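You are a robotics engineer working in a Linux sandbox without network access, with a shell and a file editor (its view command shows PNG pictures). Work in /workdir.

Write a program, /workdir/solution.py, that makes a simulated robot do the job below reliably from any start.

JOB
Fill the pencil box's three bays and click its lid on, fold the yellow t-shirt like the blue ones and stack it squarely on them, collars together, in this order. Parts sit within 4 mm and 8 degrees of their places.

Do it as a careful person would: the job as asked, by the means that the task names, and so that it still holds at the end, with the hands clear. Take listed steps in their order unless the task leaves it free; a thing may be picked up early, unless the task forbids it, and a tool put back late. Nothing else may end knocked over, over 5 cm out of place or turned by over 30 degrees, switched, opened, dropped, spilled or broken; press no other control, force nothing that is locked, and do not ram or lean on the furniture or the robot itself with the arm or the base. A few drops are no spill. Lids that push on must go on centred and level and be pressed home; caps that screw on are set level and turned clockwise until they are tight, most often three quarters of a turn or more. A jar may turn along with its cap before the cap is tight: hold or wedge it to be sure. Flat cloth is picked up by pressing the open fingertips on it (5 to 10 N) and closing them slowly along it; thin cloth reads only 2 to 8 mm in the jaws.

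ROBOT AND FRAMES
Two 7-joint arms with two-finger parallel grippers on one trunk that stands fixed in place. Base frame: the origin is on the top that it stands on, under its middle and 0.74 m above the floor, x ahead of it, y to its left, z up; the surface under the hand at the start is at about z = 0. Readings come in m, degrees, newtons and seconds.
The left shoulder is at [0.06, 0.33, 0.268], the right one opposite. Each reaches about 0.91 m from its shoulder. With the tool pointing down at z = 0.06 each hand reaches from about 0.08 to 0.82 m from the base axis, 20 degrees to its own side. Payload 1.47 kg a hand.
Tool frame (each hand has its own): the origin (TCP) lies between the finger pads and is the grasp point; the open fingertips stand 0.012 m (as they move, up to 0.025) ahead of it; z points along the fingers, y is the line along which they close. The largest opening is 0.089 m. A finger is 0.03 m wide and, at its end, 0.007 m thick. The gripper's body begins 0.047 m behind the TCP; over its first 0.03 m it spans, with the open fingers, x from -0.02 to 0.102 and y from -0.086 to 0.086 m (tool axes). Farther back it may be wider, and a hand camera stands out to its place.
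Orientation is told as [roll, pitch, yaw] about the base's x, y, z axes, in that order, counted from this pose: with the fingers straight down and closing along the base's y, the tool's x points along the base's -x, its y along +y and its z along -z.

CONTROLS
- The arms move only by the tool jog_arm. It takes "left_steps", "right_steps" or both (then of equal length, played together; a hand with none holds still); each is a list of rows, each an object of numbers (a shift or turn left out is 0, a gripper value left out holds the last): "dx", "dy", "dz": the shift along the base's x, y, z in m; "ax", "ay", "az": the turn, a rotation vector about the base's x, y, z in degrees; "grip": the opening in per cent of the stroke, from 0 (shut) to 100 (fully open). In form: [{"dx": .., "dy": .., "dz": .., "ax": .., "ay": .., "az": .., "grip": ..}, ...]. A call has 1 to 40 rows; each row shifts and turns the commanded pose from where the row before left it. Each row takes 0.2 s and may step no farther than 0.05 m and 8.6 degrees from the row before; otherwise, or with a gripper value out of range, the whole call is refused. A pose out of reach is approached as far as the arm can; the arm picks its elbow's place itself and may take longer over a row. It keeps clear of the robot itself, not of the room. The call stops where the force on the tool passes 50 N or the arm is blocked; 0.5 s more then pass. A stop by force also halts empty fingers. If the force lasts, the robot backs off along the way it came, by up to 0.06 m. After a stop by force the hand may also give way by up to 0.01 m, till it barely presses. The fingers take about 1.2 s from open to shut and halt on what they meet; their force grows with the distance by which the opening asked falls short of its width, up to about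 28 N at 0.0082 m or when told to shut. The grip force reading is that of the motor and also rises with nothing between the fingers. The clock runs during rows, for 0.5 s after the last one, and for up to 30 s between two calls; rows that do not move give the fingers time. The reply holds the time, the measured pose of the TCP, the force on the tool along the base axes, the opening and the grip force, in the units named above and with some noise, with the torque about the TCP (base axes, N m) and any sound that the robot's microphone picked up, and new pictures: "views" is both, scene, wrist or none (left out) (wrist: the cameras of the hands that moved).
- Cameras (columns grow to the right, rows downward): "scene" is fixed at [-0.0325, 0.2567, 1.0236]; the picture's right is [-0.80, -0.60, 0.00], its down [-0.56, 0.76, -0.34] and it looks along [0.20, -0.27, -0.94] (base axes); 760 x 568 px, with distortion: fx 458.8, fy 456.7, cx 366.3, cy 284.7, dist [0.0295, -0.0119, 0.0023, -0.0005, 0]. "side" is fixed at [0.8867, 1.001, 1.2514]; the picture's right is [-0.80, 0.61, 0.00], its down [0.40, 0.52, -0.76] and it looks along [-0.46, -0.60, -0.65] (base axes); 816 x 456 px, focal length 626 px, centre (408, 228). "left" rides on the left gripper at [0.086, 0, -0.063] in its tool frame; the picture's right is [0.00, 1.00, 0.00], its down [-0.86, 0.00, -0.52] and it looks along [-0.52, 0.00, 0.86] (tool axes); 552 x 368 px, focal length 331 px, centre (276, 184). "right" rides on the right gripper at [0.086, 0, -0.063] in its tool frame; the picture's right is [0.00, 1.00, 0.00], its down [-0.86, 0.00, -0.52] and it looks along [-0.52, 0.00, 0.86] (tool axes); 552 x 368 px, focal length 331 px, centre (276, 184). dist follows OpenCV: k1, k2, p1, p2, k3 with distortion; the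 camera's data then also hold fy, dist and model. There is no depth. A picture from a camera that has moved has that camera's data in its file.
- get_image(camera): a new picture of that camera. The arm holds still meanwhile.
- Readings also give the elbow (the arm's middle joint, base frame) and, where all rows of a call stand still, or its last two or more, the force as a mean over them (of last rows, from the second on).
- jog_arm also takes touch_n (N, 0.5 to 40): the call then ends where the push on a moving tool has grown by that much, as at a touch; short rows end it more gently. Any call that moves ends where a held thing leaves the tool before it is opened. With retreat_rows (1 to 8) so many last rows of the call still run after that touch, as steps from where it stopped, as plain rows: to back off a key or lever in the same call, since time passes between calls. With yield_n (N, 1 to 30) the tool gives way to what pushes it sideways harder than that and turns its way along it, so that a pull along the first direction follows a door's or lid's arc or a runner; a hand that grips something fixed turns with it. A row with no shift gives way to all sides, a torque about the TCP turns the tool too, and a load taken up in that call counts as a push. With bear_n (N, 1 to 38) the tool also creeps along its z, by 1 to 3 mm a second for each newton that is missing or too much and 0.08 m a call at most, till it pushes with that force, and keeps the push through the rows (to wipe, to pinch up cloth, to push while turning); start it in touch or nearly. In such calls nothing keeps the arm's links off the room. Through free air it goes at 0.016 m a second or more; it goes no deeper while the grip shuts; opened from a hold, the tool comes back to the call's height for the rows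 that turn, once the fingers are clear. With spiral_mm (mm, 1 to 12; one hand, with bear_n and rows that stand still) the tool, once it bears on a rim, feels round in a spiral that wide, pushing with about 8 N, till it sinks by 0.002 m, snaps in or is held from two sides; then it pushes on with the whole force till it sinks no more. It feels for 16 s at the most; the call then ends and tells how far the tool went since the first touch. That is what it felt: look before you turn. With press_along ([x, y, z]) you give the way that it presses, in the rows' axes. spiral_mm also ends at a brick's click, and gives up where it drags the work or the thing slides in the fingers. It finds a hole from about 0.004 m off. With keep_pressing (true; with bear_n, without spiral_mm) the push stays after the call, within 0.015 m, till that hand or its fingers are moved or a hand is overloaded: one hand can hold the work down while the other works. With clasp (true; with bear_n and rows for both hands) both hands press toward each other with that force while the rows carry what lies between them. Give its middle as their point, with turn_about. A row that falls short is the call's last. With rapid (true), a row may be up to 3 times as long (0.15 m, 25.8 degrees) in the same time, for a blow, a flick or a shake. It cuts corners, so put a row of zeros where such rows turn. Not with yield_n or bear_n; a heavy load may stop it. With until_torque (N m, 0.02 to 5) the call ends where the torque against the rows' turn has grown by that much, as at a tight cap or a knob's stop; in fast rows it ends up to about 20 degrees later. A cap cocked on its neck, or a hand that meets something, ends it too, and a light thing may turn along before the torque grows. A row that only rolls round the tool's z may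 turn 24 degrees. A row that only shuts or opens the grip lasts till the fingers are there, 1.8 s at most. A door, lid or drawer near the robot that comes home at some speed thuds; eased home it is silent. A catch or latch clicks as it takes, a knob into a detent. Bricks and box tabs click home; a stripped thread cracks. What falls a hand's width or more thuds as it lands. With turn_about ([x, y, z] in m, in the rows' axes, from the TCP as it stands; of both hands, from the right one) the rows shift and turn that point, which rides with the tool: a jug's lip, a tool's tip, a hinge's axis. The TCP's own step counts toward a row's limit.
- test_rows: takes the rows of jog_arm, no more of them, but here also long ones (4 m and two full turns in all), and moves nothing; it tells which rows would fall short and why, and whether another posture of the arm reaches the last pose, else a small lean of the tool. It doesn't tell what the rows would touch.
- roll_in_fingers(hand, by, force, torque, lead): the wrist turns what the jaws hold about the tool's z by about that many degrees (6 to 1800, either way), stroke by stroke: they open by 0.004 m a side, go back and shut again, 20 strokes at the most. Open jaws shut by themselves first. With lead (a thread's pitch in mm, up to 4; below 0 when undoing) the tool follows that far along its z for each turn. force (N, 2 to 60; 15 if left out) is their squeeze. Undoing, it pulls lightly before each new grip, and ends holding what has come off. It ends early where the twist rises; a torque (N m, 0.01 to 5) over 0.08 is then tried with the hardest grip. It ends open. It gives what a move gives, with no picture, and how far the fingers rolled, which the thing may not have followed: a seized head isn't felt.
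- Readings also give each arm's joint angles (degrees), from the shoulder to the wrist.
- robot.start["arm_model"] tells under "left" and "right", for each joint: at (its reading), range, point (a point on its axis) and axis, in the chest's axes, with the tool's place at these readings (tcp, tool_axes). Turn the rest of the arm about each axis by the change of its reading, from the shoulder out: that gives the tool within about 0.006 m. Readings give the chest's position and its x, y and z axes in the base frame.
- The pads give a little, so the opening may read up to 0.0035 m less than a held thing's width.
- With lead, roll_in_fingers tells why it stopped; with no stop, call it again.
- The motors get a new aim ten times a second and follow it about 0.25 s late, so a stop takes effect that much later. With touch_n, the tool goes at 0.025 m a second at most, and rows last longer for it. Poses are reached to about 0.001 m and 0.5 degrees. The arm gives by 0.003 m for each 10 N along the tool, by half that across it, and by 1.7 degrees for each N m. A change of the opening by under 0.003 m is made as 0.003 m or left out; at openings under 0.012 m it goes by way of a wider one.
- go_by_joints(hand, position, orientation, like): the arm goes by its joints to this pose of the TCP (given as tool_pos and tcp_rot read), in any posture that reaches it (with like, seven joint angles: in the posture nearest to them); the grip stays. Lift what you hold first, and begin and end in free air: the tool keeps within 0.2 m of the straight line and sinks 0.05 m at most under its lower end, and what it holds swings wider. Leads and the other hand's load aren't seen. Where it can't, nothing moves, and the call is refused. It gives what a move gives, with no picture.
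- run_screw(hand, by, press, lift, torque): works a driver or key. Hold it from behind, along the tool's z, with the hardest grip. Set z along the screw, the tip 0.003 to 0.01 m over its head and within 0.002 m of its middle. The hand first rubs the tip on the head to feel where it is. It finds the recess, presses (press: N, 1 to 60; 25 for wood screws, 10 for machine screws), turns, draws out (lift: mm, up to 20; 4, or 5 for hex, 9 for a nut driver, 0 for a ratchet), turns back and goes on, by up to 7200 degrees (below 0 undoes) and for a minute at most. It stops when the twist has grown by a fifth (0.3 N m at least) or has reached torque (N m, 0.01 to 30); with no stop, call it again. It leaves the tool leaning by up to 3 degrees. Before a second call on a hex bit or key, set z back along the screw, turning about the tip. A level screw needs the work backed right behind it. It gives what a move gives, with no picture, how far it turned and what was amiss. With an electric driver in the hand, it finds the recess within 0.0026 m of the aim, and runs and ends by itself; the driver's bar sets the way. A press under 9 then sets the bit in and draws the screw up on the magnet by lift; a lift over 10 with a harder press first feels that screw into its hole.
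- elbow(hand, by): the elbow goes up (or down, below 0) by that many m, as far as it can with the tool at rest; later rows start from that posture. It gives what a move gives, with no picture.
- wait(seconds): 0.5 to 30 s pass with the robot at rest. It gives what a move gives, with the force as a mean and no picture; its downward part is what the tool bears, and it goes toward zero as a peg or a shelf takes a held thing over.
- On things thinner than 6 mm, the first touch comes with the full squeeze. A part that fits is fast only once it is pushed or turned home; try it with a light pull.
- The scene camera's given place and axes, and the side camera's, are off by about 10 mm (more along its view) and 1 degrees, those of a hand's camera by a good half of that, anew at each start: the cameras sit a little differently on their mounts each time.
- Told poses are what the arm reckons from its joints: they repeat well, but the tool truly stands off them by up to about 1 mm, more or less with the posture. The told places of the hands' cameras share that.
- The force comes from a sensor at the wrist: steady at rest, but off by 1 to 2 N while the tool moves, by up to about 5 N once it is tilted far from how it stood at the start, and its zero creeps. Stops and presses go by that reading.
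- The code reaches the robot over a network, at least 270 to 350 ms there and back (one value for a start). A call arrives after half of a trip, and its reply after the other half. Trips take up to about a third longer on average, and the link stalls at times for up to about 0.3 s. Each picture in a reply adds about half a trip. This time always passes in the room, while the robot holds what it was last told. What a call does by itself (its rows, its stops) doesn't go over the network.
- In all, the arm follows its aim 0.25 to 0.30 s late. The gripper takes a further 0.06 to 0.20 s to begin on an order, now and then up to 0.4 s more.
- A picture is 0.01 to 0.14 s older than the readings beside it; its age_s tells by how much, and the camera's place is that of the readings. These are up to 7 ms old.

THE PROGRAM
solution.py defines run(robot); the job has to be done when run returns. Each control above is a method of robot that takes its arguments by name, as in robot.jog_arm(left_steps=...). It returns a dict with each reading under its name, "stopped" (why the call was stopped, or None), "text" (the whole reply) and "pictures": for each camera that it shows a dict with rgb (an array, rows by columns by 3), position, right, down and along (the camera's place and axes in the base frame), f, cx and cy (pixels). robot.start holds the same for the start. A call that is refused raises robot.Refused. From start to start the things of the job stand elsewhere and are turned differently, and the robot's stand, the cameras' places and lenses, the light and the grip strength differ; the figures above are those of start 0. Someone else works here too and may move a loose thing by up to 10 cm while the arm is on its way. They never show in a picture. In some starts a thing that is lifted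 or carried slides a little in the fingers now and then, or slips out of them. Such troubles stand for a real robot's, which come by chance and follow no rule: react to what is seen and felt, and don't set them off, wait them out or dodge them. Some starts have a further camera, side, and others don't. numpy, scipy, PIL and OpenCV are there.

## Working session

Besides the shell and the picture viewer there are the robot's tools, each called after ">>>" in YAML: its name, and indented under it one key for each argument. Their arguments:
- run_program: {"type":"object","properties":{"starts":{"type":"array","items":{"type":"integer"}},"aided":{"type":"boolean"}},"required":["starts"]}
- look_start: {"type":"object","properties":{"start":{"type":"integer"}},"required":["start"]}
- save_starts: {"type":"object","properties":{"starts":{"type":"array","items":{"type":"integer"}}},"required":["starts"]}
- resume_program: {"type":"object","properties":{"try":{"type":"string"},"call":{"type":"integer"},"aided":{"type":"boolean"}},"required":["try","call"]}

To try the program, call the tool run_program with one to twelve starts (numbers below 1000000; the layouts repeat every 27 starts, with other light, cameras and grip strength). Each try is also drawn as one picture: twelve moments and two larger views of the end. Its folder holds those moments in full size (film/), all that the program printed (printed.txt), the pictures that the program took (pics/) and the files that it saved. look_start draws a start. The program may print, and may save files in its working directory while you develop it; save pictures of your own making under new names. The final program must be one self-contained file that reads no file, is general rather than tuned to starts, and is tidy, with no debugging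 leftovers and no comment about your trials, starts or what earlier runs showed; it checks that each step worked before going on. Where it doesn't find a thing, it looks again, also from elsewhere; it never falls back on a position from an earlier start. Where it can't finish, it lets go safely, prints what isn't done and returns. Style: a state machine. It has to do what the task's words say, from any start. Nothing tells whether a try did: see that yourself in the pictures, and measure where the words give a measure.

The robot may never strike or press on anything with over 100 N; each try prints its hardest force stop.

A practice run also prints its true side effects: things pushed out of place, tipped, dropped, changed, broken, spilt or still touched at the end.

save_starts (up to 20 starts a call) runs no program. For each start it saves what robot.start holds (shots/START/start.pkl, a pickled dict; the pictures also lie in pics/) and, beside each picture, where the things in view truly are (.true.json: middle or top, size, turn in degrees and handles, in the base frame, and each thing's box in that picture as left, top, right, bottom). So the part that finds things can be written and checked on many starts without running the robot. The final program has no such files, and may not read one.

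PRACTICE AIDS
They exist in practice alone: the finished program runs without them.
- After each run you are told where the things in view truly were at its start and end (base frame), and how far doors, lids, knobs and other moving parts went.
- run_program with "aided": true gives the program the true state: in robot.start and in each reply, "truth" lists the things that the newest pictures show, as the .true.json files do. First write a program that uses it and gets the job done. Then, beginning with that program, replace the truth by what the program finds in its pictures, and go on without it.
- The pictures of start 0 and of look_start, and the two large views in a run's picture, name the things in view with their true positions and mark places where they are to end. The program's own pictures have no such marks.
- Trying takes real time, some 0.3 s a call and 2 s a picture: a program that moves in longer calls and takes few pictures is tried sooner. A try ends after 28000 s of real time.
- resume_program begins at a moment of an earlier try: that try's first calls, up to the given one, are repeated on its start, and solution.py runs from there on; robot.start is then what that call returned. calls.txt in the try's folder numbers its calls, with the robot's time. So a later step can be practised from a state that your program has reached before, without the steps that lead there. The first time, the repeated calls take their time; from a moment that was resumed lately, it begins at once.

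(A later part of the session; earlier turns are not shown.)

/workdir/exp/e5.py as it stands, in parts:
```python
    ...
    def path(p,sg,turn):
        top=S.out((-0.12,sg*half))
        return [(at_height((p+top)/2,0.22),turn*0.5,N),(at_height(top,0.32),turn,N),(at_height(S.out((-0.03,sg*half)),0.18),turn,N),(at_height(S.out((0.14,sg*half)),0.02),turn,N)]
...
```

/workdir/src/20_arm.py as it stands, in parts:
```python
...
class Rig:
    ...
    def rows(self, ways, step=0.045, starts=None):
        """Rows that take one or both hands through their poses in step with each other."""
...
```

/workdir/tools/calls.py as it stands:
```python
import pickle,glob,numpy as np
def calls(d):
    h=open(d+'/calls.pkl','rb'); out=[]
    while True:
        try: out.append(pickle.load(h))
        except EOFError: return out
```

>>> run_program:
  starts: [1,5,6,12,13,17,20,21,22,23,26,33]
  aided: true

```text
start 1: the program ran to its end; ended at 503 s after 288 calls; force stops 0; side effects: none; picture: runs/029_start1/film.png
truly, at the start (base frame, m): pencil box middle [0.292, 0.092, 0.007], turned 159.0 degrees; flat highlighter middle [0.244, -0.025, 0.014], turned 135.0 degrees; small glue stick middle [0.234, -0.085, 0.016], turned 135.0 degrees; school eraser middle [0.393, -0.113, 0.008], turned -132.0 degrees; pencil box lid middle [0.166, -0.102, 0.019], turned 135.0 degrees; yellow t-shirt middle [-0.073, 0.165, 0.032], its own corners (two of the hem, then the upper outer ends) [[-0.01, 0.213, 0.001], [-0.065, 0.166, 0.001], [-0.169, 0.219, 0.001], [0.015, 0.132, 0.001]], the middle of its top edge [-0.155, 0.137, 0.005], 21% lying open; school things board middle [0.202, -0.067, 0.006], turned 135.0 degrees
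truly, at the end (base frame, m): pencil box middle [0.296, 0.092, 0.007], turned 159.0 degrees; flat highlighter middle [0.291, 0.08, 0.012], turned 159.0 degrees; small glue stick middle [0.323, 0.094, 0.014], turned 159.0 degrees; school eraser middle [0.263, 0.117, 0.012], turned 159.0 degrees; pencil box lid middle [0.296, 0.092, 0.017], turned 159.0 degrees; yellow t-shirt middle [-0.073, 0.165, 0.032], its own corners (two of the hem, then the upper outer ends) [[-0.01, 0.213, 0.001], [-0.065, 0.166, 0.001], [-0.169, 0.219, 0.001], [0.015, 0.132, 0.001]], the middle of its top edge [-0.155, 0.137, 0.005], 21% lying open; school things board middle [0.201, -0.067, 0.006], turned 135.0 degrees
truly, parts that move: pedal bin lid turns from 0 (shut) to 94 (open) degrees: -0 at the start, -0 to -0 on the way, -0 at the end
pencil box done

start 5: the program ran to its end; ended at 410 s after 229 calls; force stops 0; side effects: none; picture: runs/029_start5/film.png
truly, at the start (base frame, m): pencil box middle [0.331, 0.006, 0.007], turned 127.0 degrees; flat highlighter middle [0.281, -0.071, 0.014], turned 130.0 degrees; small glue stick middle [0.265, -0.13, 0.016], turned 130.0 degrees; school eraser middle [0.477, -0.009, 0.008], turned 132.0 degrees; pencil box lid middle [0.197, -0.142, 0.019], turned 130.0 degrees; yellow t-shirt middle [-0.071, 0.142, 0.032], its own corners (two of the hem, then the upper outer ends) [[-0.004, 0.185, 0.001], [-0.063, 0.143, 0.001], [-0.162, 0.204, 0.001], [0.015, 0.102, 0.001]], the middle of its top edge [-0.155, 0.121, 0.005], 20% lying open; school things board middle [0.235, -0.109, 0.006], turned 130.0 degrees
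truly, at the end (base frame, m): pencil box middle [0.336, 0.008, 0.007], turned 126.0 degrees; flat highlighter middle [0.326, 0.001, 0.012], turned 126.0 degrees; small glue stick middle [0.362, -0.004, 0.014], turned 126.0 degrees; school eraser middle [0.322, 0.048, 0.012], turned 126.0 degrees; pencil box lid middle [0.336, 0.008, 0.017], turned 126.0 degrees; yellow t-shirt middle [-0.071, 0.142, 0.032], its own corners (two of the hem, then the upper outer ends) [[-0.004, 0.185, 0.001], [-0.063, 0.143, 0.001], [-0.162, 0.204, 0.001], [0.015, 0.102, 0.001]], the middle of its top edge [-0.155, 0.121, 0.005], 20% lying open; school things board middle [0.235, -0.11, 0.006], turned 130.0 degrees
truly, parts that move: pedal bin lid turns from 0 (shut) to 94 (open) degrees: -0 at the start, -0 to -0 on the way, -0 at the end
pencil box done

start 6: the program ran to its end; ended at 565 s after 342 calls; force stops 0; side effects: none; picture: runs/029_start6/film.png
truly, at the start (base frame, m): pencil box middle [0.326, 0.038, 0.007], turned 130.0 degrees; flat highlighter middle [0.15, 0.045, 0.008], turned -108.0 degrees; small glue stick middle [0.269, -0.12, 0.016], turned 135.0 degrees; school eraser middle [0.343, -0.112, 0.014], turned -114.0 degrees; pencil box lid middle [0.202, -0.138, 0.019], turned 135.0 degrees; yellow t-shirt middle [-0.004, 0.153, 0.032], its own corners (two of the hem, then the upper outer ends) [[0.059, 0.202, 0.001], [0.004, 0.154, 0.001], [-0.101, 0.204, 0.001], [0.086, 0.122, 0.001]], the middle of its top edge [-0.085, 0.123, 0.005], 20% lying open; school things board middle [0.237, -0.102, 0.006], turned 135.0 degrees
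truly, at the end (base frame, m): pencil box middle [0.327, 0.04, 0.007], turned 130.0 degrees; flat highlighter middle [0.317, 0.032, 0.012], turned -50.0 degrees; small glue stick middle [0.352, 0.029, 0.014], turned 130.0 degrees; school eraser middle [0.309, 0.078, 0.012], turned -50.0 degrees; pencil box lid middle [0.327, 0.04, 0.017], turned 130.0 degrees; yellow t-shirt middle [-0.004, 0.153, 0.032], its own corners (two of the hem, then the upper outer ends) [[0.059, 0.202, 0.001], [0.004, 0.154, 0.001], [-0.101, 0.204, 0.001], [0.086, 0.122, 0.001]], the middle of its top edge [-0.085, 0.123, 0.005], 20% lying open; school things board middle [0.236, -0.103, 0.006], turned 135.0 degrees
pencil box done

start 12: the program ran to its end; ended at 472 s after 282 calls; force stops 0; side effects: none; picture: runs/029_start12/film.png
truly, at the start (base frame, m): pencil box middle [0.257, 0.474, 0.007], turned -124.0 degrees; flat highlighter middle [0.314, 0.384, 0.014], turned -140.0 degrees; small glue stick middle [0.373, 0.369, 0.016], turned -140.0 degrees; school eraser middle [0.117, 0.459, 0.008], turned -4.0 degrees; pencil box lid middle [0.385, 0.3, 0.019], turned -140.0 degrees; yellow t-shirt middle [0.143, 0.033, 0.032], its own corners (two of the hem, then the upper outer ends) [[0.103, 0.102, 0.001], [0.143, 0.041, 0.001], [0.079, -0.056, 0.001], [0.186, 0.118, 0.001]], the middle of its top edge [0.162, -0.052, 0.005], 20% lying open
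truly, at the end (base frame, m): pencil box middle [0.255, 0.479, 0.007], turned -124.0 degrees; flat highlighter middle [0.265, 0.472, 0.012], turned -124.0 degrees; small glue stick middle [0.258, 0.506, 0.014], turned 56.0 degrees; school eraser middle [0.222, 0.452, 0.012], turned 56.0 degrees; pencil box lid middle [0.255, 0.479, 0.017], turned -124.0 degrees; yellow t-shirt middle [0.143, 0.033, 0.032], its own corners (two of the hem, then the upper outer ends) [[0.103, 0.102, 0.001], [0.143, 0.041, 0.001], [0.079, -0.056, 0.001], [0.186, 0.118, 0.001]], the middle of its top edge [0.162, -0.052, 0.005], 20% lying open; school things board middle [0.353, 0.338, 0.006], turned -140.0 degrees
truly, parts that move: pedal bin lid turns from 0 (shut) to 94 (open) degrees: -0 at the start, -0 to -0 on the way, -0 at the end
pencil box done

start 13: the program ran to its end; ended at 363 s after 203 calls; force stops 0; side effects: none; picture: runs/029_start13/film.png
truly, at the start (base frame, m): pencil box middle [0.199, 0.456, 0.007], turned -115.0 degrees; flat highlighter middle [0.308, 0.385, 0.014], turned -135.0 degrees; small glue stick middle [0.368, 0.375, 0.016], turned -135.0 degrees; school eraser middle [0.346, 0.17, 0.008], turned -163.0 degrees; pencil box lid middle [0.385, 0.308, 0.019], turned -135.0 degrees; yellow t-shirt middle [0.135, 0.065, 0.032], its own corners (two of the hem, then the upper outer ends) [[0.088, 0.13, 0.001], [0.134, 0.073, 0.001], [0.078, -0.029, 0.001], [0.17, 0.153, 0.001]], the middle of its top edge [0.161, -0.018, 0.005], 21% lying open; school things board middle [0.35, 0.343, 0.006], turned -135.0 degrees
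truly, at the end (base frame, m): pencil box middle [0.199, 0.456, 0.007], turned -115.0 degrees; flat highlighter middle [0.21, 0.452, 0.012], turned -115.0 degrees; small glue stick middle [0.199, 0.483, 0.014], turned -116.0 degrees; school eraser middle [0.171, 0.424, 0.012], turned -115.0 degrees; pencil box lid middle [0.199, 0.456, 0.017], turned 65.0 degrees; yellow t-shirt middle [0.135, 0.065, 0.032], its own corners (two of the hem, then the upper outer ends) [[0.088, 0.13, 0.001], [0.134, 0.073, 0.001], [0.078, -0.029, 0.001], [0.17, 0.153, 0.001]], the middle of its top edge [0.161, -0.018, 0.005], 21% lying open; school things board middle [0.351, 0.342, 0.006], turned -135.0 degrees
truly, parts that move: pedal bin lid turns from 0 (shut) to 94 (open) degrees: -0 at the start, -0 to -0 on the way, -0 at the end
pencil box done

start 17: the program ran to its end; ended at 887 s after 486 calls; force stops 0; side effects: none; picture: runs/029_start17/film.png
truly, at the start (base frame, m): pencil box middle [0.198, 0.426, 0.007], turned -118.0 degrees; flat highlighter middle [0.316, 0.381, 0.014], turned -135.0 degrees; small glue stick middle [0.376, 0.37, 0.016], turned -135.0 degrees; school eraser middle [0.256, 0.218, 0.008], turned 39.0 degrees; pencil box lid middle [0.393, 0.303, 0.019], turned -135.0 degrees; yellow t-shirt middle [0.131, 0.034, 0.032], its own corners (two of the hem, then the upper outer ends) [[0.067, 0.081, 0.001], [0.128, 0.041, 0.001], [0.105, -0.073, 0.001], [0.138, 0.128, 0.001]], the middle of its top edge [0.18, -0.037, 0.005], 20% lying open; school things board middle [0.358, 0.339, 0.006], turned -135.0 degrees
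truly, at the end (base frame, m): pencil box middle [0.228, 0.418, 0.007], turned -117.0 degrees; flat highlighter middle [0.239, 0.412, 0.012], turned -117.0 degrees; small glue stick middle [0.227, 0.445, 0.014], turned -117.0 degrees; school eraser middle [0.199, 0.388, 0.012], turned 63.0 degrees; pencil box lid middle [0.228, 0.418, 0.017], turned -117.0 degrees; yellow t-shirt middle [0.131, 0.034, 0.032], its own corners (two of the hem, then the upper outer ends) [[0.067, 0.081, 0.001], [0.128, 0.041, 0.001], [0.105, -0.073, 0.001], [0.138, 0.128, 0.001]], the middle of its top edge [0.18, -0.037, 0.005], 20% lying open; school things board middle [0.377, 0.334, 0.006], turned -131.0 degrees
truly, parts that move: pedal bin lid turns from 0 (shut) to 94 (open) degrees: -0 at the start, -0 to -0 on the way, -0 at the end
pencil box done

start 20: the program ran to its end; ended at 411 s after 236 calls; force stops 0; side effects: none; picture: runs/029_start20/film.png
truly, at the start (base frame, m): pencil box middle [0.303, 0.034, 0.007], turned 129.0 degrees; flat highlighter middle [0.234, -0.021, 0.014], turned 138.0 degrees; small glue stick middle [0.227, -0.081, 0.016], turned 138.0 degrees; school eraser middle [0.434, -0.005, 0.008], turned 97.0 degrees; pencil box lid middle [0.16, -0.102, 0.019], turned 138.0 degrees; yellow t-shirt middle [-0.082, 0.144, 0.032], its own corners (two of the hem, then the upper outer ends) [[-0.016, 0.187, 0.001], [-0.074, 0.144, 0.001], [-0.174, 0.205, 0.001], [0.004, 0.105, 0.001]], the middle of its top edge [-0.166, 0.122, 0.005], 21% lying open; school things board middle [0.194, -0.065, 0.006], turned 138.0 degrees
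truly, at the end (base frame, m): pencil box middle [0.305, 0.033, 0.007], turned 129.0 degrees; flat highlighter middle [0.295, 0.025, 0.012], turned 129.0 degrees; small glue stick middle [0.33, 0.023, 0.014], turned 129.0 degrees; school eraser middle [0.288, 0.072, 0.012], turned 129.0 degrees; pencil box lid middle [0.305, 0.033, 0.018], turned 129.0 degrees; yellow t-shirt middle [-0.082, 0.144, 0.032], its own corners (two of the hem, then the upper outer ends) [[-0.016, 0.187, 0.001], [-0.074, 0.144, 0.001], [-0.174, 0.205, 0.001], [0.004, 0.105, 0.001]], the middle of its top edge [-0.166, 0.122, 0.005], 21% lying open; school things board middle [0.193, -0.066, 0.006], turned 137.0 degrees
truly, parts that move: pedal bin lid turns from 0 (shut) to 94 (open) degrees: -0 at the start, -0 to -0 on the way, -0 at the end
pencil box done

start 21: the program ran to its end; ended at 1324 s after 771 calls; force stops 0; side effects: none; picture: runs/029_start21/film.png
truly, at the start (base frame, m): pencil box middle [0.335, 0.045, 0.007], turned 148.0 degrees; flat highlighter middle [0.239, -0.021, 0.014], turned 136.0 degrees; small glue stick middle [0.229, -0.081, 0.016], turned 136.0 degrees; school eraser middle [0.175, -0.296, 0.008], turned 168.0 degrees; pencil box lid middle [0.162, -0.1, 0.019], turned 136.0 degrees; yellow t-shirt middle [-0.068, 0.156, 0.032], its own corners (two of the hem, then the upper outer ends) [[-0.001, 0.198, 0.001], [-0.061, 0.157, 0.001], [-0.159, 0.22, 0.001], [0.017, 0.115, 0.001]], the middle of its top edge [-0.153, 0.137, 0.005], 20% lying open; school things board middle [0.197, -0.064, 0.006], turned 136.0 degrees
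truly, at the end (base frame, m): pencil box middle [0.338, 0.048, 0.007], turned 148.0 degrees; flat highlighter middle [0.331, 0.037, 0.012], turned 148.0 degrees; small glue stick middle [0.365, 0.046, 0.014], turned 148.0 degrees; school eraser middle [0.31, 0.08, 0.012], turned 147.0 degrees; pencil box lid middle [0.428, -0.04, 0.013], turned 46.0 degrees; yellow t-shirt middle [-0.068, 0.156, 0.032], its own corners (two of the hem, then the upper outer ends) [[-0.001, 0.198, 0.001], [-0.061, 0.157, 0.001], [-0.159, 0.22, 0.001], [0.017, 0.115, 0.001]], the middle of its top edge [-0.153, 0.137, 0.005], 20% lying open; school things board middle [0.199, -0.065, 0.006], turned 135.0 degrees
truly, parts that move: pedal bin lid turns from 0 (shut) to 94 (open) degrees: -0 at the start, -0 to -0 on the way, -0 at the end
Not done: fill the pencil box; click its lid on; fold the yellow t-shirt; stack it squarely on the blue ones (check_bays: nowhere to be seen: pencil box).

start 22: the program ran to its end; ended at 933 s after 559 calls; force stops 0; side effects: none; picture: runs/029_start22/film.png
truly, at the start (base frame, m): pencil box middle [0.274, 0.063, 0.007], turned 143.0 degrees; flat highlighter middle [0.244, -0.025, 0.014], turned 135.0 degrees; small glue stick middle [0.234, -0.085, 0.016], turned 135.0 degrees; school eraser middle [0.136, -0.196, 0.008], turned 115.0 degrees; pencil box lid middle [0.166, -0.103, 0.019], turned 135.0 degrees; yellow t-shirt middle [-0.09, 0.168, 0.032], its own corners (two of the hem, then the upper outer ends) [[-0.042, 0.232, 0.001], [-0.082, 0.172, 0.001], [-0.197, 0.193, 0.001], [0.005, 0.162, 0.001]], the middle of its top edge [-0.161, 0.119, 0.005], 20% lying open; school things board middle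 [0.202, -0.067, 0.006], turned 135.0 degrees
truly, at the end (base frame, m): pencil box middle [0.278, 0.062, 0.007], turned 141.0 degrees; flat highlighter middle [0.27, 0.052, 0.012], turned 141.0 degrees; small glue stick middle [0.305, 0.057, 0.014], turned 141.0 degrees; school eraser middle [0.254, 0.096, 0.012], turned 141.0 degrees; pencil box lid middle [0.278, 0.062, 0.017], turned 141.0 degrees; yellow t-shirt middle [-0.09, 0.168, 0.032], its own corners (two of the hem, then the upper outer ends) [[-0.042, 0.232, 0.001], [-0.082, 0.172, 0.001], [-0.197, 0.193, 0.001], [0.005, 0.162, 0.001]], the middle of its top edge [-0.161, 0.119, 0.005], 20% lying open; school things board middle [0.197, -0.064, 0.006], turned 136.0 degrees
pencil box done

start 23: the program ran to its end; ended at 921 s after 510 calls; force stops 0; side effects: none; picture: runs/029_start23/film.png
truly, at the start (base frame, m): pencil box middle [0.306, 0.086, 0.007], turned 133.0 degrees; flat highlighter middle [0.245, -0.026, 0.014], turned 130.0 degrees; small glue stick middle [0.229, -0.085, 0.016], turned 130.0 degrees; school eraser middle [0.102, 0.02, 0.008], turned 62.0 degrees; pencil box lid middle [0.161, -0.096, 0.019], turned 130.0 degrees; yellow t-shirt middle [-0.056, 0.167, 0.032], its own corners (two of the hem, then the upper outer ends) [[0.008, 0.213, 0.001], [-0.049, 0.167, 0.001], [-0.151, 0.223, 0.001], [0.031, 0.132, 0.001]], the middle of its top edge [-0.139, 0.14, 0.005], 21% lying open; school things board middle [0.199, -0.064, 0.006], turned 130.0 degrees
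truly, at the end (base frame, m): pencil box middle [0.312, 0.086, 0.007], turned 134.0 degrees; flat highlighter middle [0.302, 0.078, 0.012], turned 134.0 degrees; small glue stick middle [0.338, 0.077, 0.014], turned 134.0 degrees; school eraser middle [0.293, 0.124, 0.012], turned 134.0 degrees; pencil box lid middle [0.312, 0.086, 0.017], turned 134.0 degrees; yellow t-shirt middle [-0.056, 0.167, 0.032], its own corners (two of the hem, then the upper outer ends) [[0.008, 0.213, 0.001], [-0.049, 0.167, 0.001], [-0.151, 0.223, 0.001], [0.031, 0.132, 0.001]], the middle of its top edge [-0.139, 0.14, 0.005], 21% lying open; school things board middle [0.199, -0.065, 0.006], turned 130.0 degrees
pencil box done

start 26: the program ran to its end; ended at 493 s after 292 calls; force stops 0; side effects: none; picture: runs/029_start26/film.png
truly, at the start (base frame, m): pencil box middle [0.293, 0.501, 0.007], turned -150.0 degrees; flat highlighter middle [0.204, 0.523, 0.008], turned 40.0 degrees; small glue stick middle [0.438, 0.446, 0.016], turned -135.0 degrees; school eraser middle [0.6, 0.401, 0.008], turned 77.0 degrees; pencil box lid middle [0.456, 0.378, 0.019], turned -135.0 degrees; yellow t-shirt middle [0.208, 0.117, 0.032], its own corners (two of the hem, then the upper outer ends) [[0.156, 0.177, 0.001], [0.207, 0.125, 0.001], [0.159, 0.018, 0.001], [0.236, 0.207, 0.001]], the middle of its top edge [0.24, 0.036, 0.005], 20% lying open
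truly, at the end (base frame, m): pencil box middle [0.291, 0.509, 0.007], turned -149.0 degrees; flat highlighter middle [0.298, 0.499, 0.012], turned 31.0 degrees; small glue stick middle [0.304, 0.533, 0.014], turned -149.0 degrees; school eraser middle [0.25, 0.498, 0.012], turned 32.0 degrees; pencil box lid middle [0.291, 0.509, 0.017], turned -149.0 degrees; yellow t-shirt middle [0.208, 0.117, 0.032], its own corners (two of the hem, then the upper outer ends) [[0.156, 0.177, 0.001], [0.207, 0.125, 0.001], [0.159, 0.018, 0.001], [0.236, 0.207, 0.001]], the middle of its top edge [0.24, 0.036, 0.005], 20% lying open; school things board middle [0.418, 0.416, 0.006], turned -136.0 degrees
truly, parts that move: pedal bin lid turns from 0 (shut) to 94 (open) degrees: -0 at the start, -0 to -0 on the way, -0 at the end
pencil box done

start 33: the program ran to its end; ended at 878 s after 540 calls; force stops 0; side effects: none; picture: runs/029_start33/film.png
truly, at the start (base frame, m): pencil box middle [0.326, 0.038, 0.007], turned 130.0 degrees; flat highlighter middle [0.15, 0.045, 0.008], turned -108.0 degrees; small glue stick middle [0.269, -0.12, 0.016], turned 135.0 degrees; school eraser middle [0.343, -0.112, 0.014], turned -114.0 degrees; pencil box lid middle [0.202, -0.138, 0.019], turned 135.0 degrees; yellow t-shirt middle [-0.004, 0.153, 0.032], its own corners (two of the hem, then the upper outer ends) [[0.059, 0.202, 0.001], [0.004, 0.154, 0.001], [-0.101, 0.204, 0.001], [0.086, 0.122, 0.001]], the middle of its top edge [-0.085, 0.123, 0.005], 20% lying open; school things board middle [0.237, -0.102, 0.006], turned 135.0 degrees
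truly, at the end (base frame, m): pencil box middle [0.336, 0.035, 0.007], turned 131.0 degrees; flat highlighter middle [0.327, 0.028, 0.014], turned -50.0 degrees; small glue stick middle [0.362, 0.025, 0.014], turned 131.0 degrees; school eraser middle [0.32, 0.074, 0.012], turned -49.0 degrees; pencil box lid middle [0.202, -0.138, 0.019], turned 135.0 degrees; yellow t-shirt middle [-0.004, 0.153, 0.032], its own corners (two of the hem, then the upper outer ends) [[0.059, 0.202, 0.001], [0.004, 0.154, 0.001], [-0.101, 0.204, 0.001], [0.086, 0.122, 0.001]], the middle of its top edge [-0.085, 0.123, 0.005], 20% lying open; school things board middle [0.237, -0.102, 0.006], turned 135.0 degrees
Not done: fill the pencil box; click its lid on; fold the yellow t-shirt; stack it squarely on the blue ones (overview: the highlighter does not lie down in its bay).
```

```bash
cd /workdir; for s in 1 13 5 17 21 22 23 33; do echo "== $s"; grep -E "^(SETBACK|ERROR|DROP|ASIDE|PULL|UPRIGHT|TOP|MISPLACED|LIDTOP)" runs/029_start$s/log.txt | sed -e 's/UPRIGHT/U/; s/SETBACK/SB/; s/highlighter/hl/; s/glue stick/gl/; s/eraser/er/; s/True/T/; s/False/F/; s/(0.000, 0.000, 0.0)//' | tr '\n' ';' | cut -c1-2200; echo; done
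```

```text
== 1
U er T;TOP 0.0152;ASIDE er  lean 0;U er T;SB fill the er did not go into its place;U er T;TOP 0.0192;U gl T;TOP 0.0226;U hl T;TOP 0.0195;MISPLACED set();U lid T;LIDTOP 0.0294;

== 13
U er T;TOP 0.0152;ASIDE er  lean 0;U er T;TOP 0.0197;U gl T;TOP 0.0224;U hl T;TOP 0.0193;MISPLACED set();U lid T;LIDTOP 0.0293;

== 5
U hl T;TOP 0.0214;ASIDE hl  lean 0;U er T;TOP 0.0193;U gl T;TOP 0.0221;U hl T;TOP 0.0192;MISPLACED set();U lid T;LIDTOP 0.0287;

== 17
U hl T;TOP 0.0208;ASIDE hl  lean 0;U er T;TOP 0.0195;U gl T;TOP 0.0220;U hl T;TOP 0.0192;MISPLACED set();U lid T;SB cover a pose was out of reach;U lid T;TOP 0.0379;SB check_bays the lid is not properly in the fingers;U lid T;TOP 0.0380;SB check_bays the lid is not properly in the fingers;U lid T;TOP 0.0385;SB check_bays the lid is not properly in the fingers;SB check_bays no hand can take the lid;U lid T;TOP 0.0385;SB check_bays stopped in row 2 (left hand): the held thing left the tool; the commanded pose is now the measured one;U lid T;TOP 0.0379;SB check_bays the lid is not properly in the fingers;U lid T;TOP 0.0375;SB check_bays the lid is not properly in the fingers;U lid T;TOP 0.0379;SB check_bays stopped in row 2 (left hand): the held thing left the tool; the commanded pose is now the measured one;U lid T;TOP 0.0327;ASIDE lid  lean 0;MISPLACED set();U lid T;LIDTOP 0.0292;

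== 21
U er T;DROP er 11 19;SB fill dropped for practice;U er T;U er T;TOP 0.0214;SB fill something is in the way of the fingers at the er;U er T;TOP 0.0210;SB fill something is in the way of the fingers at the er;U er T;TOP 0.0213;SB fill something is in the way of the fingers at the er;U gl T;TOP 0.0241;SB fill something is in the way of the fingers at the gl;U gl T;TOP 0.0243;SB fill the gl is not properly in the fingers;U gl T;TOP 0.0243;SB fill something is in the way of the fingers at the gl;U hl T;TOP 0.0214;ASIDE hl  lean 0;U er T;TOP 0.0193;U gl T;TOP 0.0222;U hl T;TOP 0.0190;MISPLACED set();U lid T;DROP lid 5 11;SB cover dropped for practice;SB check_bays the pencil box is no longer where it was;SB check_bays nowhere to be seen: pencil box;SB check_bays the pencil box is no longer where it was;SB check_bays nowhere to be seen: pencil box;SB check_bays the pencil box is no longer where it was;SB check_bays nowhere to be seen: pencil box;SB check_bays nowhere to be seen: pencil box;SB check_bays nowhere to be seen: pencil box;SB check_bays nowhere to be seen: pencil box;MISPLACED set();U lid T;SB cover nowhere to be seen: pencil box;MISPLACED set();U lid T;TOP 0.0314;ASIDE lid  lean 0;

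== 22
U er T;TOP 0.0203;U gl T;DROP gl 1 8;SB fill dropped for practice;U gl T;U gl T;TOP 0.0241;ASIDE gl (0.000, 0.012, 90.0) lean 0;U gl T;TOP 0.0222;U hl T;DROP hl 3 4;SB fill dropped for practice;U hl F;U hl T;TOP 0.0194;ASIDE hl (-0.044, 0.000, 0.0) lean 0;U hl F;U hl F;TOP 0.0152;ASIDE hl  lean 0;U hl F;U hl F;TOP 0.0152;ASIDE hl  lean 0;U hl F;U hl F;TOP 0.0153;ASIDE hl  lean 0;U hl F;U hl F;TOP 0.0152;ASIDE hl  lean 0;U hl F;SB fill the hl did not go into its place;U hl F;TOP 0.0192;MISPLACED set();U lid T;LIDTOP 0.0292;

== 23
U er T;TOP 0.0164;DROP er 8 14;SB fill dropped for practice;U er F;U er T;TOP 0.0184;ASIDE er (0.000, 0.012, 90.0) lean 0;U er F;U er F;TOP 0.0154;ASIDE er  lean 0;U er F;U er F;TOP 0.0157;ASIDE er  lean 0;U er F;U er F;TOP 0.0155;ASIDE er  lean 0;U er F;U er F;TOP 0.0154;ASIDE er  lean 0;U er F;TOP 0.0195;U gl T;TOP 0.0225;U hl T;DROP hl 1 6;SB fill dropped for practice;U hl T;U hl T;TOP 0.0161;ASIDE hl  lean 0;U hl T;TOP 0.0199;MISPLACED set();U lid T;LIDTOP 0.0298;

== 33
U er T;TOP 0.0190;U gl T;DROP gl 4 8;SB fill dropped for practice;U gl T;TOP 0.0222;U hl T;DROP hl 7 9;SB fill dropped for practice;U hl T;U hl T;TOP 0.0185;SB fill something is in the way of the fingers at the hl;U hl T;TOP 0.0186;SB fill something is in the way of the fingers at the hl;U hl T;TOP 0.0185;SB fill something is in the way of the fingers at the hl;PULL hl;U hl T;TOP 0.0224;SB fill the hl does not lie down in its bay;U hl T;TOP 0.0225;SB fill the hl does not lie down in its bay;U hl T;TOP 0.0226;SB fill something is in the way of the fingers at the hl;U hl T;TOP 0.0226;SB fill something is in the way of the fingers at the hl;U hl T;TOP 0.0223;SB fill something is in the way of the fingers at the hl;SB fill no hand can take the hl;U hl T;TOP 0.0226;SB fill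 the hl does not lie down in its bay;U hl T;TOP 0.0227;SB fill something is in the way of the fingers at the hl;U hl T;TOP 0.0226;SB fill something is in the way of the fingers at the hl;U hl T;TOP 0.0225;SB fill something is in the way of the fingers at the hl;SB fill no hand can take the hl;U hl T;TOP 0.0224;SB fill the hl does not lie down in its bay;U hl T;TOP 0.0225;SB fill something is in the way of the fingers at the hl;U hl T;TOP 0.0226;SB fill something is in the way of the fingers at the hl;U hl T;TOP 0.0228;SB fill something is in the way of the fingers at the hl;SB fill no hand can take the hl;U hl T;TOP 0.0226;SB fill the hl does not lie down in its bay;
```

```bash
cd /workdir && grep -n -B14 -A1 "^ASIDE" runs/029_start1/log.txt | cut -c1-220; echo; grep -n -B16 -A8 "cover a pose was out" runs/029_start17/log.txt | cut -c1-220; cat tools/trace.py
```

```text
62-  #51 jog_arm real 3.7 (159) t=90.9  ('l', [0.3949, -0.114, 0.0907], [-0.2, 0.2, 0.1], 0.0)
63-TOP 0.0152
64-  #52 jog_arm real 2.4 (162) t=92.9  ('l', [0.3947, -0.1141, 0.0902], [-0.2, 0.0, 0.1], 0.0307)
65-  #53 jog_arm real 1.5 (163) t=94.1  ('l', [0.395, -0.1137, 0.0526], [-0.2, 0.1, -0.1], 0.0307)
66-  #54 jog_arm real 1.4 (165) t=95.2  ('l', [0.3951, -0.1138, 0.0529], [-0.1, -0.1, -0.1], 0.0307)
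67-  #55 jog_arm real 2.7 (167) t=96.2  ('l', [0.3945, -0.1143, 0.0537], [-0.2, 0.1, 0.2], 0.0307)
68-  #56 jog_arm real 2.5 (170) t=98.5  ('l', [0.3945, -0.1143, 0.0342], [0.0, 0.1, 0.2], 0.0307)
69-  #57 jog_arm real 2.8 (173) t=100.7  ('l', [0.3944, -0.1143, 0.0344], [-0.2, 0.2, 0.4], 0.018)
70-  #58 jog_arm real 3.8 (176) t=102.2  ('l', [0.3952, -0.1145, 0.0737], [0.2, 0.0, 0.0], 0.018)
71-  #59 jog_arm real 3.4 (180) t=104.2  ('l', [0.3264, -0.0163, 0.0748], [-0.3, 0.1, -0.1], 0.018)
72-  #60 jog_arm real 9.1 (189) t=109.8 stopped in row 24 (left hand): the force on the tool changed by as much as was asked; the  ('l', [0.3264, -0.0162, 0.0317], [-0.2, 0.3, 1.0], 0.018)
73-  #61 jog_arm real 3.8 (193) t=111.5  ('l', [0.3264, -0.0163, 0.0327], [-0.1, -0.2, 0.0], 0.0251)
74-  #62 jog_arm real 2.5 (195) t=113.5  ('l', [0.3472, -0.037, 0.0363], [-0.1, 0.1, 0.1], 0.0251)
75-  #63 jog_arm real 2.6 (198) t=115.1  ('l', [0.347, -0.0369, 0.1091], [-0.2, 0.2, 0.1], 0.0251)
76:ASIDE eraser (0.000, 0.000, 0.0) lean 0
77-STATE overview 3 call 63 real 198 t 115.1

210-  #180 jog_arm real 1.2 (471) t=316.3  ('l', [0.2217, 0.4708, 0.1178], [0.3, 0.3, 0.1], 0.0887)
211-  #181 get_image real 1.1 (472) t=None 
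212-  #182 go_by_joints real 4.8 (477) t=320.4  ('l', [0.5481, 0.4977, 0.1899], [-0.3, 0.1, -0.5], 0.0887)
213-  #183 go_by_joints real 3.8 (481) t=323.6  ('l', [0.3936, 0.3038, 0.107], [-0.2, 0.2, -0.2], 0.0887)
214-  #184 jog_arm real 1.4 (482) t=324.7  ('l', [0.3938, 0.3036, 0.1078], [-0.2, -0.1, -0.1], 0.0887)
215-  #185 jog_arm real 1.3 (484) t=325.7  ('l', [0.3936, 0.3034, 0.1073], [-0.2, -0.2, -0.1], 0.0887)
216-  #186 jog_arm real 1.2 (485) t=326.7  ('l', [0.3933, 0.3038, 0.1074], [0.1, 0.4, 0.0], 0.0887)
217-  #187 get_image real 1.1 (486) t=None 
218-  #188 jog_arm real 2.4 (488) t=328.9  ('l', [0.3934, 0.304, 0.1073], [-0.2, -0.1, -0.2], 0.0661)
219-  #189 jog_arm real 2.1 (490) t=330.0  ('l', [0.3926, 0.3028, 0.065], [-0.5, -0.1, -0.3], 0.0661)
220-  #190 jog_arm real 1.6 (492) t=331.1  ('l', [0.3944, 0.3043, 0.0663], [-0.3, -0.2, -0.2], 0.0661)
221-  #191 jog_arm real 1.4 (493) t=332.2  ('l', [0.3933, 0.3043, 0.065], [0.0, -0.2, -0.2], 0.0661)
222-  #192 jog_arm real 3.1 (497) t=334.9  ('l', [0.3932, 0.3035, 0.0377], [0.0, -0.2, 0.0], 0.0661)
223-  #193 jog_arm real 3.0 (500) t=336.9  ('l', [0.3935, 0.3039, 0.0381], [-0.2, -0.2, 0.4], 0.058)
224-  #194 jog_arm real 3.6 (503) t=338.6  ('l', [0.3932, 0.3033, 0.072], [-0.2, -0.4, -0.7], 0.058)
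225-  #195 jog_arm real 11.2 (514) t=343.5 a pose was out of reach ('l', [0.213, 0.4201, 0.0715], [-0.1, -0.2, -0.4], 0.058)
226:SETBACK cover a pose was out of reach
227-  #196 jog_arm real 4.4 (519) t=345.8 stopped in row 6 (left hand): the force on the tool changed by as much as was asked; the c ('l', [0.213, 0.4194, 0.0552], [-0.3, -0.3, 1.5], 0.058)
228-  #197 jog_arm real 2.1 (521) t=347.1  ('l', [0.2129, 0.4195, 0.0552], [-0.3, -0.2, 0.0], 0.0661)
229-  #198 jog_arm real 3.3 (524) t=348.9  ('l', [0.2129, 0.4195, 0.1097], [-0.2, -0.1, -0.3], 0.0661)
230-STATE overview 4 call 198 real 524 t 348.9
231-  #199 jog_arm real 2.3 (527) t=350.7  ('l', [0.1693, 0.521, 0.2003], [-0.1, -0.1, -0.4], 0.0661)
232-  #200 go_by_joints real 2.5 (529) t=352.7  ('r', [0.3451, 0.2865, 0.3989], [-0.3, 0.0, -0.8], 0.0887)
233-  #201 jog_arm real 1.2 (530) t=353.7  ('r', [0.3462, 0.2859, 0.3992], [-0.3, 0.0, -0.7], 0.0887)
234-  #202 get_image real 1.2 (532) t=None 
"""trace.py run start first last : calls at which things moved"""
import sys,re; sys.path.insert(0,'/workdir/tools')
from shots import *
d='/workdir/runs/%s_start%s'%tuple(sys.argv[1:3]); C=calls(d); last={}; a0,a1=map(int,sys.argv[3:5]); n=0
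for l in open(d+'/log.txt'):
    m=re.match(r'  #(\d+) \w+ real',l)
    if not m:
        if a0<=n<=a1 and not l.startswith('STATE'): print(l.strip()[:100])
        continue
    n+=1; c,a,r=C[n-1]; out=[]
    for t in r.get('truth',[]):
        if 'shirt' in t['name']: continue
        p=np.array(t['centre'])
        if t['name'] in last and np.linalg.norm(p-last[t['name']])>0.0025: out.append('%s %s %d'%(t['name'].split()[-1],(p*1000).round().astype(int).tolist(),t['yaw']))
        if t['name'] not in last or np.linalg.norm(p-last[t['name']])>0.0025: last[t['name']]=p
    if a0<=n<=a1 and (out or len(sys.argv)>5): print(re.sub(r'real \S+ \S+ ','',l.strip())[:120],'|',*out)
```

```bash
cd /workdir && python3 - <<'EOF'
import sys; sys.path.insert(0,'tools')
from shots import *
C=calls('runs/029_start17')
for i,(c,a,r) in enumerate(C):
    if 'out of reach' in r.get('text',''):
        print(i,c,len(a['left_steps']),a['left_steps'][0]); print(r['text'][:900]); print(C[i-1][2]['left_joint angles'],C[i-1][2]['left_tcp_rot'])
C=calls('runs/029_start1')
for i in range(56,64):
    print(i,[(t['centre'],t.get('yaw'),{k:v for k,v in t.items() if k not in('name','centre','yaw','box','boxes')}) for t in C[i][2].get('truth',[]) if 'eraser' in t['name']])
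EOF
```

```text
194 jog_arm 20 {'dx': -0.009776856893373811, 'dy': 0.006267436360136394, 'dz': 2.0000000000000574e-05, 'ax': 0.0028211531244103595, 'ay': 0.015811905329460425, 'az': -8.13812176901258}
time_s: 343.5
left_tool_pos: [0.213, 0.4201, 0.0715]
left_tcp_rot: [0.1, 0.5, -105.2]
left_wrist_force: [-0.1, -0.2, -0.4]
left_wrist_torque: [0.01, -0.01, 0.0]
left_gripper_width: 0.058
left_grasp_force: 26.2
left_joint angles: [-117.5, 51.7, 112.2, 165.9, 120.6, -58.3, -57.8]
left_elbow: [0.003, 0.5449, 0.465]
left hand out of reach, approached as far as the arm can: row 19 (row 19: the arm would meet the robot's body; short by 0.007 m and 5.0 degrees)
right_tool_pos: [0.4037, -0.0407, 0.2]
right_tcp_rot: [-0.1, -0.1, -103.8]
right_wrist_force: [-0.1, 0.1, -0.3]
right_wrist_torque: [0.0, -0.03, 0.01]
right_gripper_width: 0.0887
right_grasp_force: 0.2
right_joint angles: [44.6, -1.9, -4.5, 123.9, -0.2, 58.2, -36.0]
right_elbow: [0.0931, -0.3029, 0.563]
left joints allow a turn about the tool's z of: [0.0, -120.0]
chest position: [-0.0, -0.0001, 0.2681]
chest axes: [[1.0, 0.0001, 0.0], [
[-36.4, 22.8, 50.7, 125.9, 153.3, -42.4, 77.1] [0.1, -0.2, 44.7]
56 [([0.394, -0.114, 0.008], -132.0, {'size': [0.043, 0.019, 0.016], 'tilt': 0, 'foot_top_z': [0.0, 0.016]})]
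57 [([0.395, -0.114, 0.048], -132.0, {'size': [0.043, 0.019, 0.016], 'tilt': 0, 'foot_top_z': [0.04, 0.056]})]
58 [([0.315, -0.005, 0.054], -136.0, {'size': [0.043, 0.019, 0.016], 'tilt': 38, 'foot_top_z': [0.042, 0.067]})]
59 [([0.315, -0.004, 0.011], -136.0, {'size': [0.043, 0.019, 0.016], 'tilt': 38, 'foot_top_z': [-0.002, 0.023]})]
60 [([0.311, 0.0, 0.008], -135.0, {'size': [0.043, 0.019, 0.016], 'tilt': 0, 'foot_top_z': [0.0, 0.016]})]
61 [([0.311, 0.0, 0.008], -135.0, {'size': [0.043, 0.019, 0.016], 'tilt': 0, 'foot_top_z': [0.0, 0.016]})]
62 [([0.311, 0.0, 0.008], -135.0, {'size': [0.043, 0.019, 0.016], 'tilt': 0, 'foot_top_z': [0.0, 0.016]})]
63 [([0.311, 0.0, 0.008], -135.0, {'size': [0.043, 0.019, 0.016], 'tilt': 0, 'foot_top_z': [0.0, 0.016]})]
```

```bash
cd /workdir && cat > tools/tilt.py <<'EOF'
import sys; sys.path.insert(0,'/workdir/tools')
from shots import *
C=calls('/workdir/runs/%s_start%s'%tuple(sys.argv[1:3])); last=None
for i,(c,a,r) in enumerate(C):
    T={t['name']:t for t in r.get('truth',[])}
    for n,t in T.items():
        if sys.argv[3] in n and 'pencil box' in T:
            b=T['pencil box']; y=np.radians(b['yaw']); d=np.array(t['centre'][:2])-b['centre'][:2]; l=np.array([d@[np.cos(y),np.sin(y)],d@[-np.sin(y),np.cos(y)],t['centre'][2]])*1000
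            k=np.r_[l,t['tilt']]
            if l[2]<45 and (last is None or np.abs(k-last).max()>3): print(i,l.round().astype(int).tolist(),int((t['yaw']-b['yaw']+180)%360-180),'tilt',t['tilt'],end=' | '); last=k
print()
EOF
python3 tools/tilt.py 029 22 highl; python3 tools/tilt.py 029 23 eraser; python3 tools/tilt.py 029 33 highl; python3 tools/tilt.py 029 21 eraser;  python3 tools/tilt.py 029 21 lid; python3 tools/tilt.py 029 17 lid; python3 tools/tilt.py 029 1 eraser
```

```text
0 [-29, 88, 14] -8 tilt 0 | 115 [-23, 88, 14] -7 tilt 0 | 168 [-8, 49, 11] -8 tilt 162 | 203 [-9, 46, 8] -6 tilt 180 | 204 [-9, 44, 44] -6 tilt 179 | 206 [36, -83, 8] -6 tilt 180 | 250 [42, -65, 12] -7 tilt 143 | 251 [43, -61, 8] -7 tilt 180 | 295 [42, -64, 12] -7 tilt 142 | 296 [42, -57, 8] -7 tilt 180 | 340 [-6, -59, 12] -5 tilt 142 | 341 [-6, -55, 8] -5 tilt 180 | 382 [42, -65, 13] -6 tilt 142 | 383 [43, -62, 8] -7 tilt 180 | 414 [-1, 11, 37] 0 tilt 179 | 417 [-1, 12, 23] 0 tilt 179 | 418 [1, 12, 38] 0 tilt 179 | 422 [-1, 13, 23] -1 tilt 179 | 423 [0, 13, 37] -1 tilt 179 | 427 [0, 10, 22] 0 tilt 179 | 428 [0, 10, 37] 0 tilt 179 | 432 [0, 11, 22] -1 tilt 179 | 433 [1, 11, 36] -1 tilt 179 | 434 [-2, 11, 37] 0 tilt 179 | 437 [-2, 11, 22] 0 tilt 180 | 438 [-2, 11, 36] 0 tilt 180 | 439 [0, 14, 37] -1 tilt 179 | 442 [0, 14, 22] -1 tilt 179 | 443 [-1, 14, 37] -1 tilt 179 | 444 [-1, 9, 36] 0 tilt 179 | 447 [-1, 9, 22] -1 tilt 179 | 448 [-1, 9, 36] -1 tilt 179 | 449 [3, 11, 37] 0 tilt 179 | 451 [3, 11, 21] 0 tilt 179 | 452 [3, 12, 37] 0 tilt 179 | 453 [-3, 12, 36] 0 tilt 179 | 456 [-4, 12, 22] 0 tilt 180 | 457 [-4, 12, 37] 0 tilt 180 | 459 [-1, 9, 37] -1 tilt 179 | 461 [-2, 10, 22] 0 tilt 180 | 462 [-2, 10, 36] 0 tilt 180 | 463 [2, 10, 36] -1 tilt 179 | 466 [1, 10, 22] 0 tilt 180 | 467 [2, 10, 37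] 0 tilt 180 | 468 [1, 14, 37] -1 tilt 179 | 471 [1, 14, 22] -1 tilt 180 | 472 [3, 14, 37] -1 tilt 179 | 473 [-2, 14, 37] 0 tilt 179 | 476 [-3, 13, 23] 0 tilt 179 | 477 [-1, 14, 36] 0 tilt 179 | 479 [41, -62, 8] -7 tilt 179 | 510 [0, 11, 37] 0 tilt 180 | 513 [-1, 12, 13] 0 tilt 180 | 
0 [91, 194, 8] -71 tilt 0 | 55 [-43, 39, 10] -4 tilt 167 | 96 [114, 4, 10] -88 tilt 167 | 97 [112, 3, 8] -88 tilt 180 | 148 [126, -10, 12] 2 tilt 142 | 149 [126, -15, 8] 2 tilt 180 | 201 [126, -12, 12] 2 tilt 142 | 246 [126, -18, 8] 2 tilt 180 | 256 [98, 64, 12] 2 tilt 142 | 297 [97, 57, 8] 2 tilt 180 | 307 [124, -13, 12] 1 tilt 142 | 342 [124, -20, 8] 1 tilt 180 | 345 [40, -13, 37] 0 tilt 180 | 348 [41, -12, 13] 0 tilt 180 | 
0 [118, 130, 8] 122 tilt 0 | 141 [19, 41, 10] 178 tilt 90 | 221 [38, 54, 10] 178 tilt 90 | 248 [0, 11, 39] -180 tilt 89 | 251 [0, 11, 16] -180 tilt 90 | 
0 [-45, 374, 8] 20 tilt 0 | 62 [-7, 132, 14] 0 tilt 0 | 191 [-8, 135, 14] -3 tilt 0 | 272 [41, -15, 35] -1 tilt 0 | 275 [41, -13, 21] -1 tilt 0 | 276 [42, -14, 37] -1 tilt 0 | 280 [41, -12, 13] -1 tilt 0 | 
0 [70, 215, 19] -12 tilt 0 | 0 [17, 230, 19] -17 tilt 0 | 0 [-168, 155, 8] 69 tilt 0 | 59 [-56, 81, 11] 65 tilt 38 | 60 [-51, 79, 8] 66 tilt 0 | 88 [38, -11, 37] 0 tilt 0 | 91 [38, -11, 21] 0 tilt 0 | 92 [39, -11, 36] 0 tilt 0 | 96 [39, -11, 21] 0 tilt 0 | 97 [39, -11, 37] 0 tilt 0 | 99 [40, -14, 36] 0 tilt 0 | 101 [40, -12, 20] 0 tilt 0 | 102 [39, -13, 37] 0 tilt 0 | 106 [41, -12, 21] 0 tilt 1 | 107 [41, -12, 37] 0 tilt 1 | 108 [38, -12, 36] 0 tilt 0 | 111 [37, -13, 22] 0 tilt 1 | 112 [38, -11, 37] 0 tilt 1 | 116 [39, -10, 21] 0 tilt 0 | 117 [39, -10, 36] 0 tilt 0 | 118 [40, -15, 37] 0 tilt 1 | 121 [39, -14, 21] 0 tilt 0 | 122 [40, -15, 36] 0 tilt 0 | 124 [43, -11, 36] 0 tilt 1 | 126 [42, -12, 21] 0 tilt 0 | 127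 [43, -11, 37] 0 tilt 0 | 128 [35, -11, 36] 0 tilt 0 | 131 [35, -11, 22] 0 tilt 1 | 132 [35, -11, 36] 0 tilt 1 | 136 [37, -14, 22] 0 tilt 0 | 137 [38, -14, 36] 0 tilt 0 | 138 [43, -14, 36] 0 tilt 0 | 141 [42, -14, 21] 0 tilt 0 | 142 [42, -14, 36] 0 tilt 0 | 143 [42, -11, 37] 0 tilt 0 | 146 [41, -10, 21] 0 tilt 0 | 147 [41, -10, 36] 0 tilt 0 | 148 [38, -11, 36] 0 tilt 0 | 151 [37, -9, 22] 0 tilt 0 | 152 [38, -10, 37] 0 tilt 0 | 154 [-52, 80, 8] 65 tilt 0 | 181 [38, -12, 37] 0 tilt 1 | 184 [40, -12, 13] 0 tilt 1 | Traceback (most recent call last):
  File "/workdir/tools/tilt.py", line 9, in <module>
    k=np.r_[l,t['tilt']]
              ~^^^^^^^^
KeyError: 'tilt'
Traceback (most recent call last):
  File "/workdir/tools/tilt.py", line 9, in <module>
    k=np.r_[l,t['tilt']]
              ~^^^^^^^^
KeyError: 'tilt'
```

```bash
cd /workdir && cat > /tmp/a1.py <<'EOF'
import sys,glob; sys.path.insert(0,'/workdir/tools')
from shots import *
from scipy.spatial.transform import Rotation as R
from collections import defaultdict
E=defaultdict(list)
for run in ('023','024','029'):
    probes=[]
    for d in sorted(glob.glob('runs/%s_start*'%run)):
        C=calls(d); last={}; n=0
        for c,a,r in C:
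            if c=='jog_arm':
                hs=[h for h in ('left','right') if h+'_steps' in a]
                h=hs[0]; rows=a[h+'_steps']
                if a.get('touch_n')==3.0 and -0.00101<rows[0].get('dz',0)<-0.0009:
                    n+=1; depth=last[h+'_tool_pos'][2]-r[h+'_tool_pos'][2]
                    if depth>(0.0172 if run=='029' else 0.0052): probes.append(n); n=0
                if len(hs)==1 and h+'_tool_pos' in last and not a.get('bear_n') and run=='029':
                    s=np.array([[w.get(k,0) for k in ('dx','dy','dz','ax','ay','az')] for w in rows]); tot=s.sum(0)
                    e=np.array(r[h+'_tool_pos'])-last[h+'_tool_pos']-tot[:3]
                    rot=R.from_euler('xyz',last[h+'_tcp_rot'],degrees=True)
                    for w in s: rot=R.from_rotvec(w[3:],degrees=True)*rot
                    er=(R.from_euler('xyz',r[h+'_tcp_rot'],degrees=True)*rot.inv()).as_rotvec(degrees=True)
                    if r['stopped'] and not a.get('touch_n'): pass
                    else:
                        L=np.linalg.norm(tot[:3]); st=np.linalg.norm(s[-1,:3])
                        key=('touch' if a.get('touch_n') else 'plain', 0 if L==0 else 1 if L<0.001 else 2 if L<0.003 else 3 if L<0.02 else 4, 0 if st<0.006 else 1)
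                        E[key].append(np.r_[e*1000,er])
            last.update({k:v for k,v in r.items() if 'tool_pos' in k or 'tcp_rot' in k})
    print(run,np.bincount(probes))
for k in sorted(E): print(k,len(E[k]),np.sqrt((np.array(E[k])**2).mean(0)).round(2))
EOF
python3 /tmp/a1.py
```

```text
023 [ 0 41  4  1  0  2]
024 [ 0 36  1  2  1]
029 [ 0 34  4  0  1  1  0  0  1  0  0  0  0  0  3]
('plain', 0, 0) 935 [0.31 0.35 0.43 0.11 0.1  0.11]
('plain', 1, 0) 704 [0.42 0.41 0.45 0.19 0.18 0.19]
('plain', 2, 0) 166 [0.51 0.48 0.56 0.2  0.17 0.2 ]
('plain', 3, 0) 67 [0.36 0.29 0.43 0.13 0.13 0.16]
('plain', 3, 1) 166 [0.5  0.48 2.42 0.16 0.14 0.15]
('plain', 4, 0) 31 [0.41 0.4  0.5  0.14 0.13 0.19]
('plain', 4, 1) 569 [0.5  0.52 0.59 0.15 0.14 0.15]
('touch', 3, 0) 60 [0.42 0.43 8.01 0.07 0.09 0.05]
('touch', 4, 0) 302 [ 0.42  0.45 10.97  0.08  0.09  0.07]
```

```bash
cd /workdir && cat tools/off.py; for s in 33 22 23; do awk '/^STATE/{n=0} /get_image/{n++; l=$1} /^UPRIGHT/{printf "%s %s n=%d %s; ", $2,$3,n,l; n=0}' runs/029_start$s/log.txt; echo; done; ls runs/029_start33/pics | head -80 | tr '\n' ' '
```

```text
"""Offline helpers: exec this."""
import sys,os,re,pickle,glob; sys.path.insert(0,'/workdir/tools')
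os.environ['START']='0'
from shots import shots,calls,truth,start,tile,plan_view
exec(''.join(open(f).read() for f in sorted(glob.glob('/workdir/src/[0-8]*.py'))+['/workdir/exp/dev.py']))
def load(d,pat,k=0):
    f=sorted(glob.glob(d+'/state_'+pat+'.pkl'))[k]; u=_U(open(f,'rb')); u.robot=None; return u.load()
_S={}
def pic(d,n):
    if d not in _S: _S[d]=calls(d),shots(d)
    C,S=_S[d]; return S[sum(c=='get_image' and a['camera']!='scene' for c,a,r in C[:n])-1]
def view_of(J,f,p): return View(p,J.rig.mountings['left' if 'left' in f else 'right'])
def dirs(run): return sorted(glob.glob('/workdir/runs/%s_start*'%run))
eraser True n=1 #42; glue stick n=1 #73; glue stick n=1 #97; highlighter True n=1 #126; highlighter True n=2 #153; highlighter True n=2 #159; highlighter True n=1 #179; highlighter True n=1 #200; highlighter True n=2 #232; highlighter True n=2 #267; highlighter True n=1 #286; highlighter True n=1 #307; highlighter True n=1 #326; highlighter True n=2 #353; highlighter True n=1 #371; highlighter True n=1 #391; highlighter True n=1 #412; highlighter True n=2 #439; highlighter True n=1 #460; highlighter True n=1 #480; highlighter True n=1 #501; highlighter True n=2 #528; 
eraser True n=1 #39; glue stick n=1 #74; glue stick n=1 #98; glue stick n=2 #104; glue stick n=1 #129; highlighter True n=1 #158; highlighter False n=3 #186; highlighter True n=2 #192; highlighter False n=3 #224; highlighter False n=4 #236; highlighter False n=3 #269; highlighter False n=4 #281; highlighter False n=3 #314; highlighter False n=4 #326; highlighter False n=3 #359; highlighter False n=4 #371; highlighter False n=3 #401; highlighter False n=3 #497; lid True n=1 #529; 
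eraser True n=1 #39; eraser False n=3 #72; eraser True n=2 #78; eraser False n=3 #115; eraser False n=4 #130; eraser False n=3 #168; eraser False n=4 #183; eraser False n=3 #223; eraser False n=4 #238; eraser False n=3 #278; eraser False n=4 #290; eraser False n=3 #326; glue stick n=1 #358; highlighter True n=1 #389; highlighter True n=1 #415; highlighter True n=2 #422; highlighter True n=1 #448; lid True n=1 #480; 
000_left.json 000_left.png 000_right.json 000_right.png 000_scene.json 000_scene.png 000_side.json 000_side.png 001_left.json 001_left.png 002_right.json 002_right.png 003_scene.json 003_scene.png 006_right.json 006_right.png 012_left.json 012_left.png 017_left.json 017_left.png 021_left.json 021_left.png 024_left.json 024_left.png 029_right.json 029_right.png 034_right.json 034_right.png 038_right.json 038_right.png 042_right.json 042_right.png 045_right.json 045_right.png 052_left.json 052_left.png 056_left.json 056_left.png 065_left.json 065_left.png 092_left.json 092_left.png 095_left.json 095_left.png 101_left.json 101_left.png 116_left.json 116_left.png 120_left.json 120_left.png 123_left.json 123_left.png 129_left.json 129_left.png 153_left.json 153_left.png 156_left.json 156_left.png 162_left.json 162_left.png 176_left.json 176_left.png 180_left.json 180_left.png 183_left.json 183_left.png 186_left.json 186_left.png 190_left.json 190_left.png 208_left.json 208_left.png 212_left.json 212_left.png 231_left.json 231_left.png 235_left.json 235_left.png 253_left.json 253_left.png 
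```

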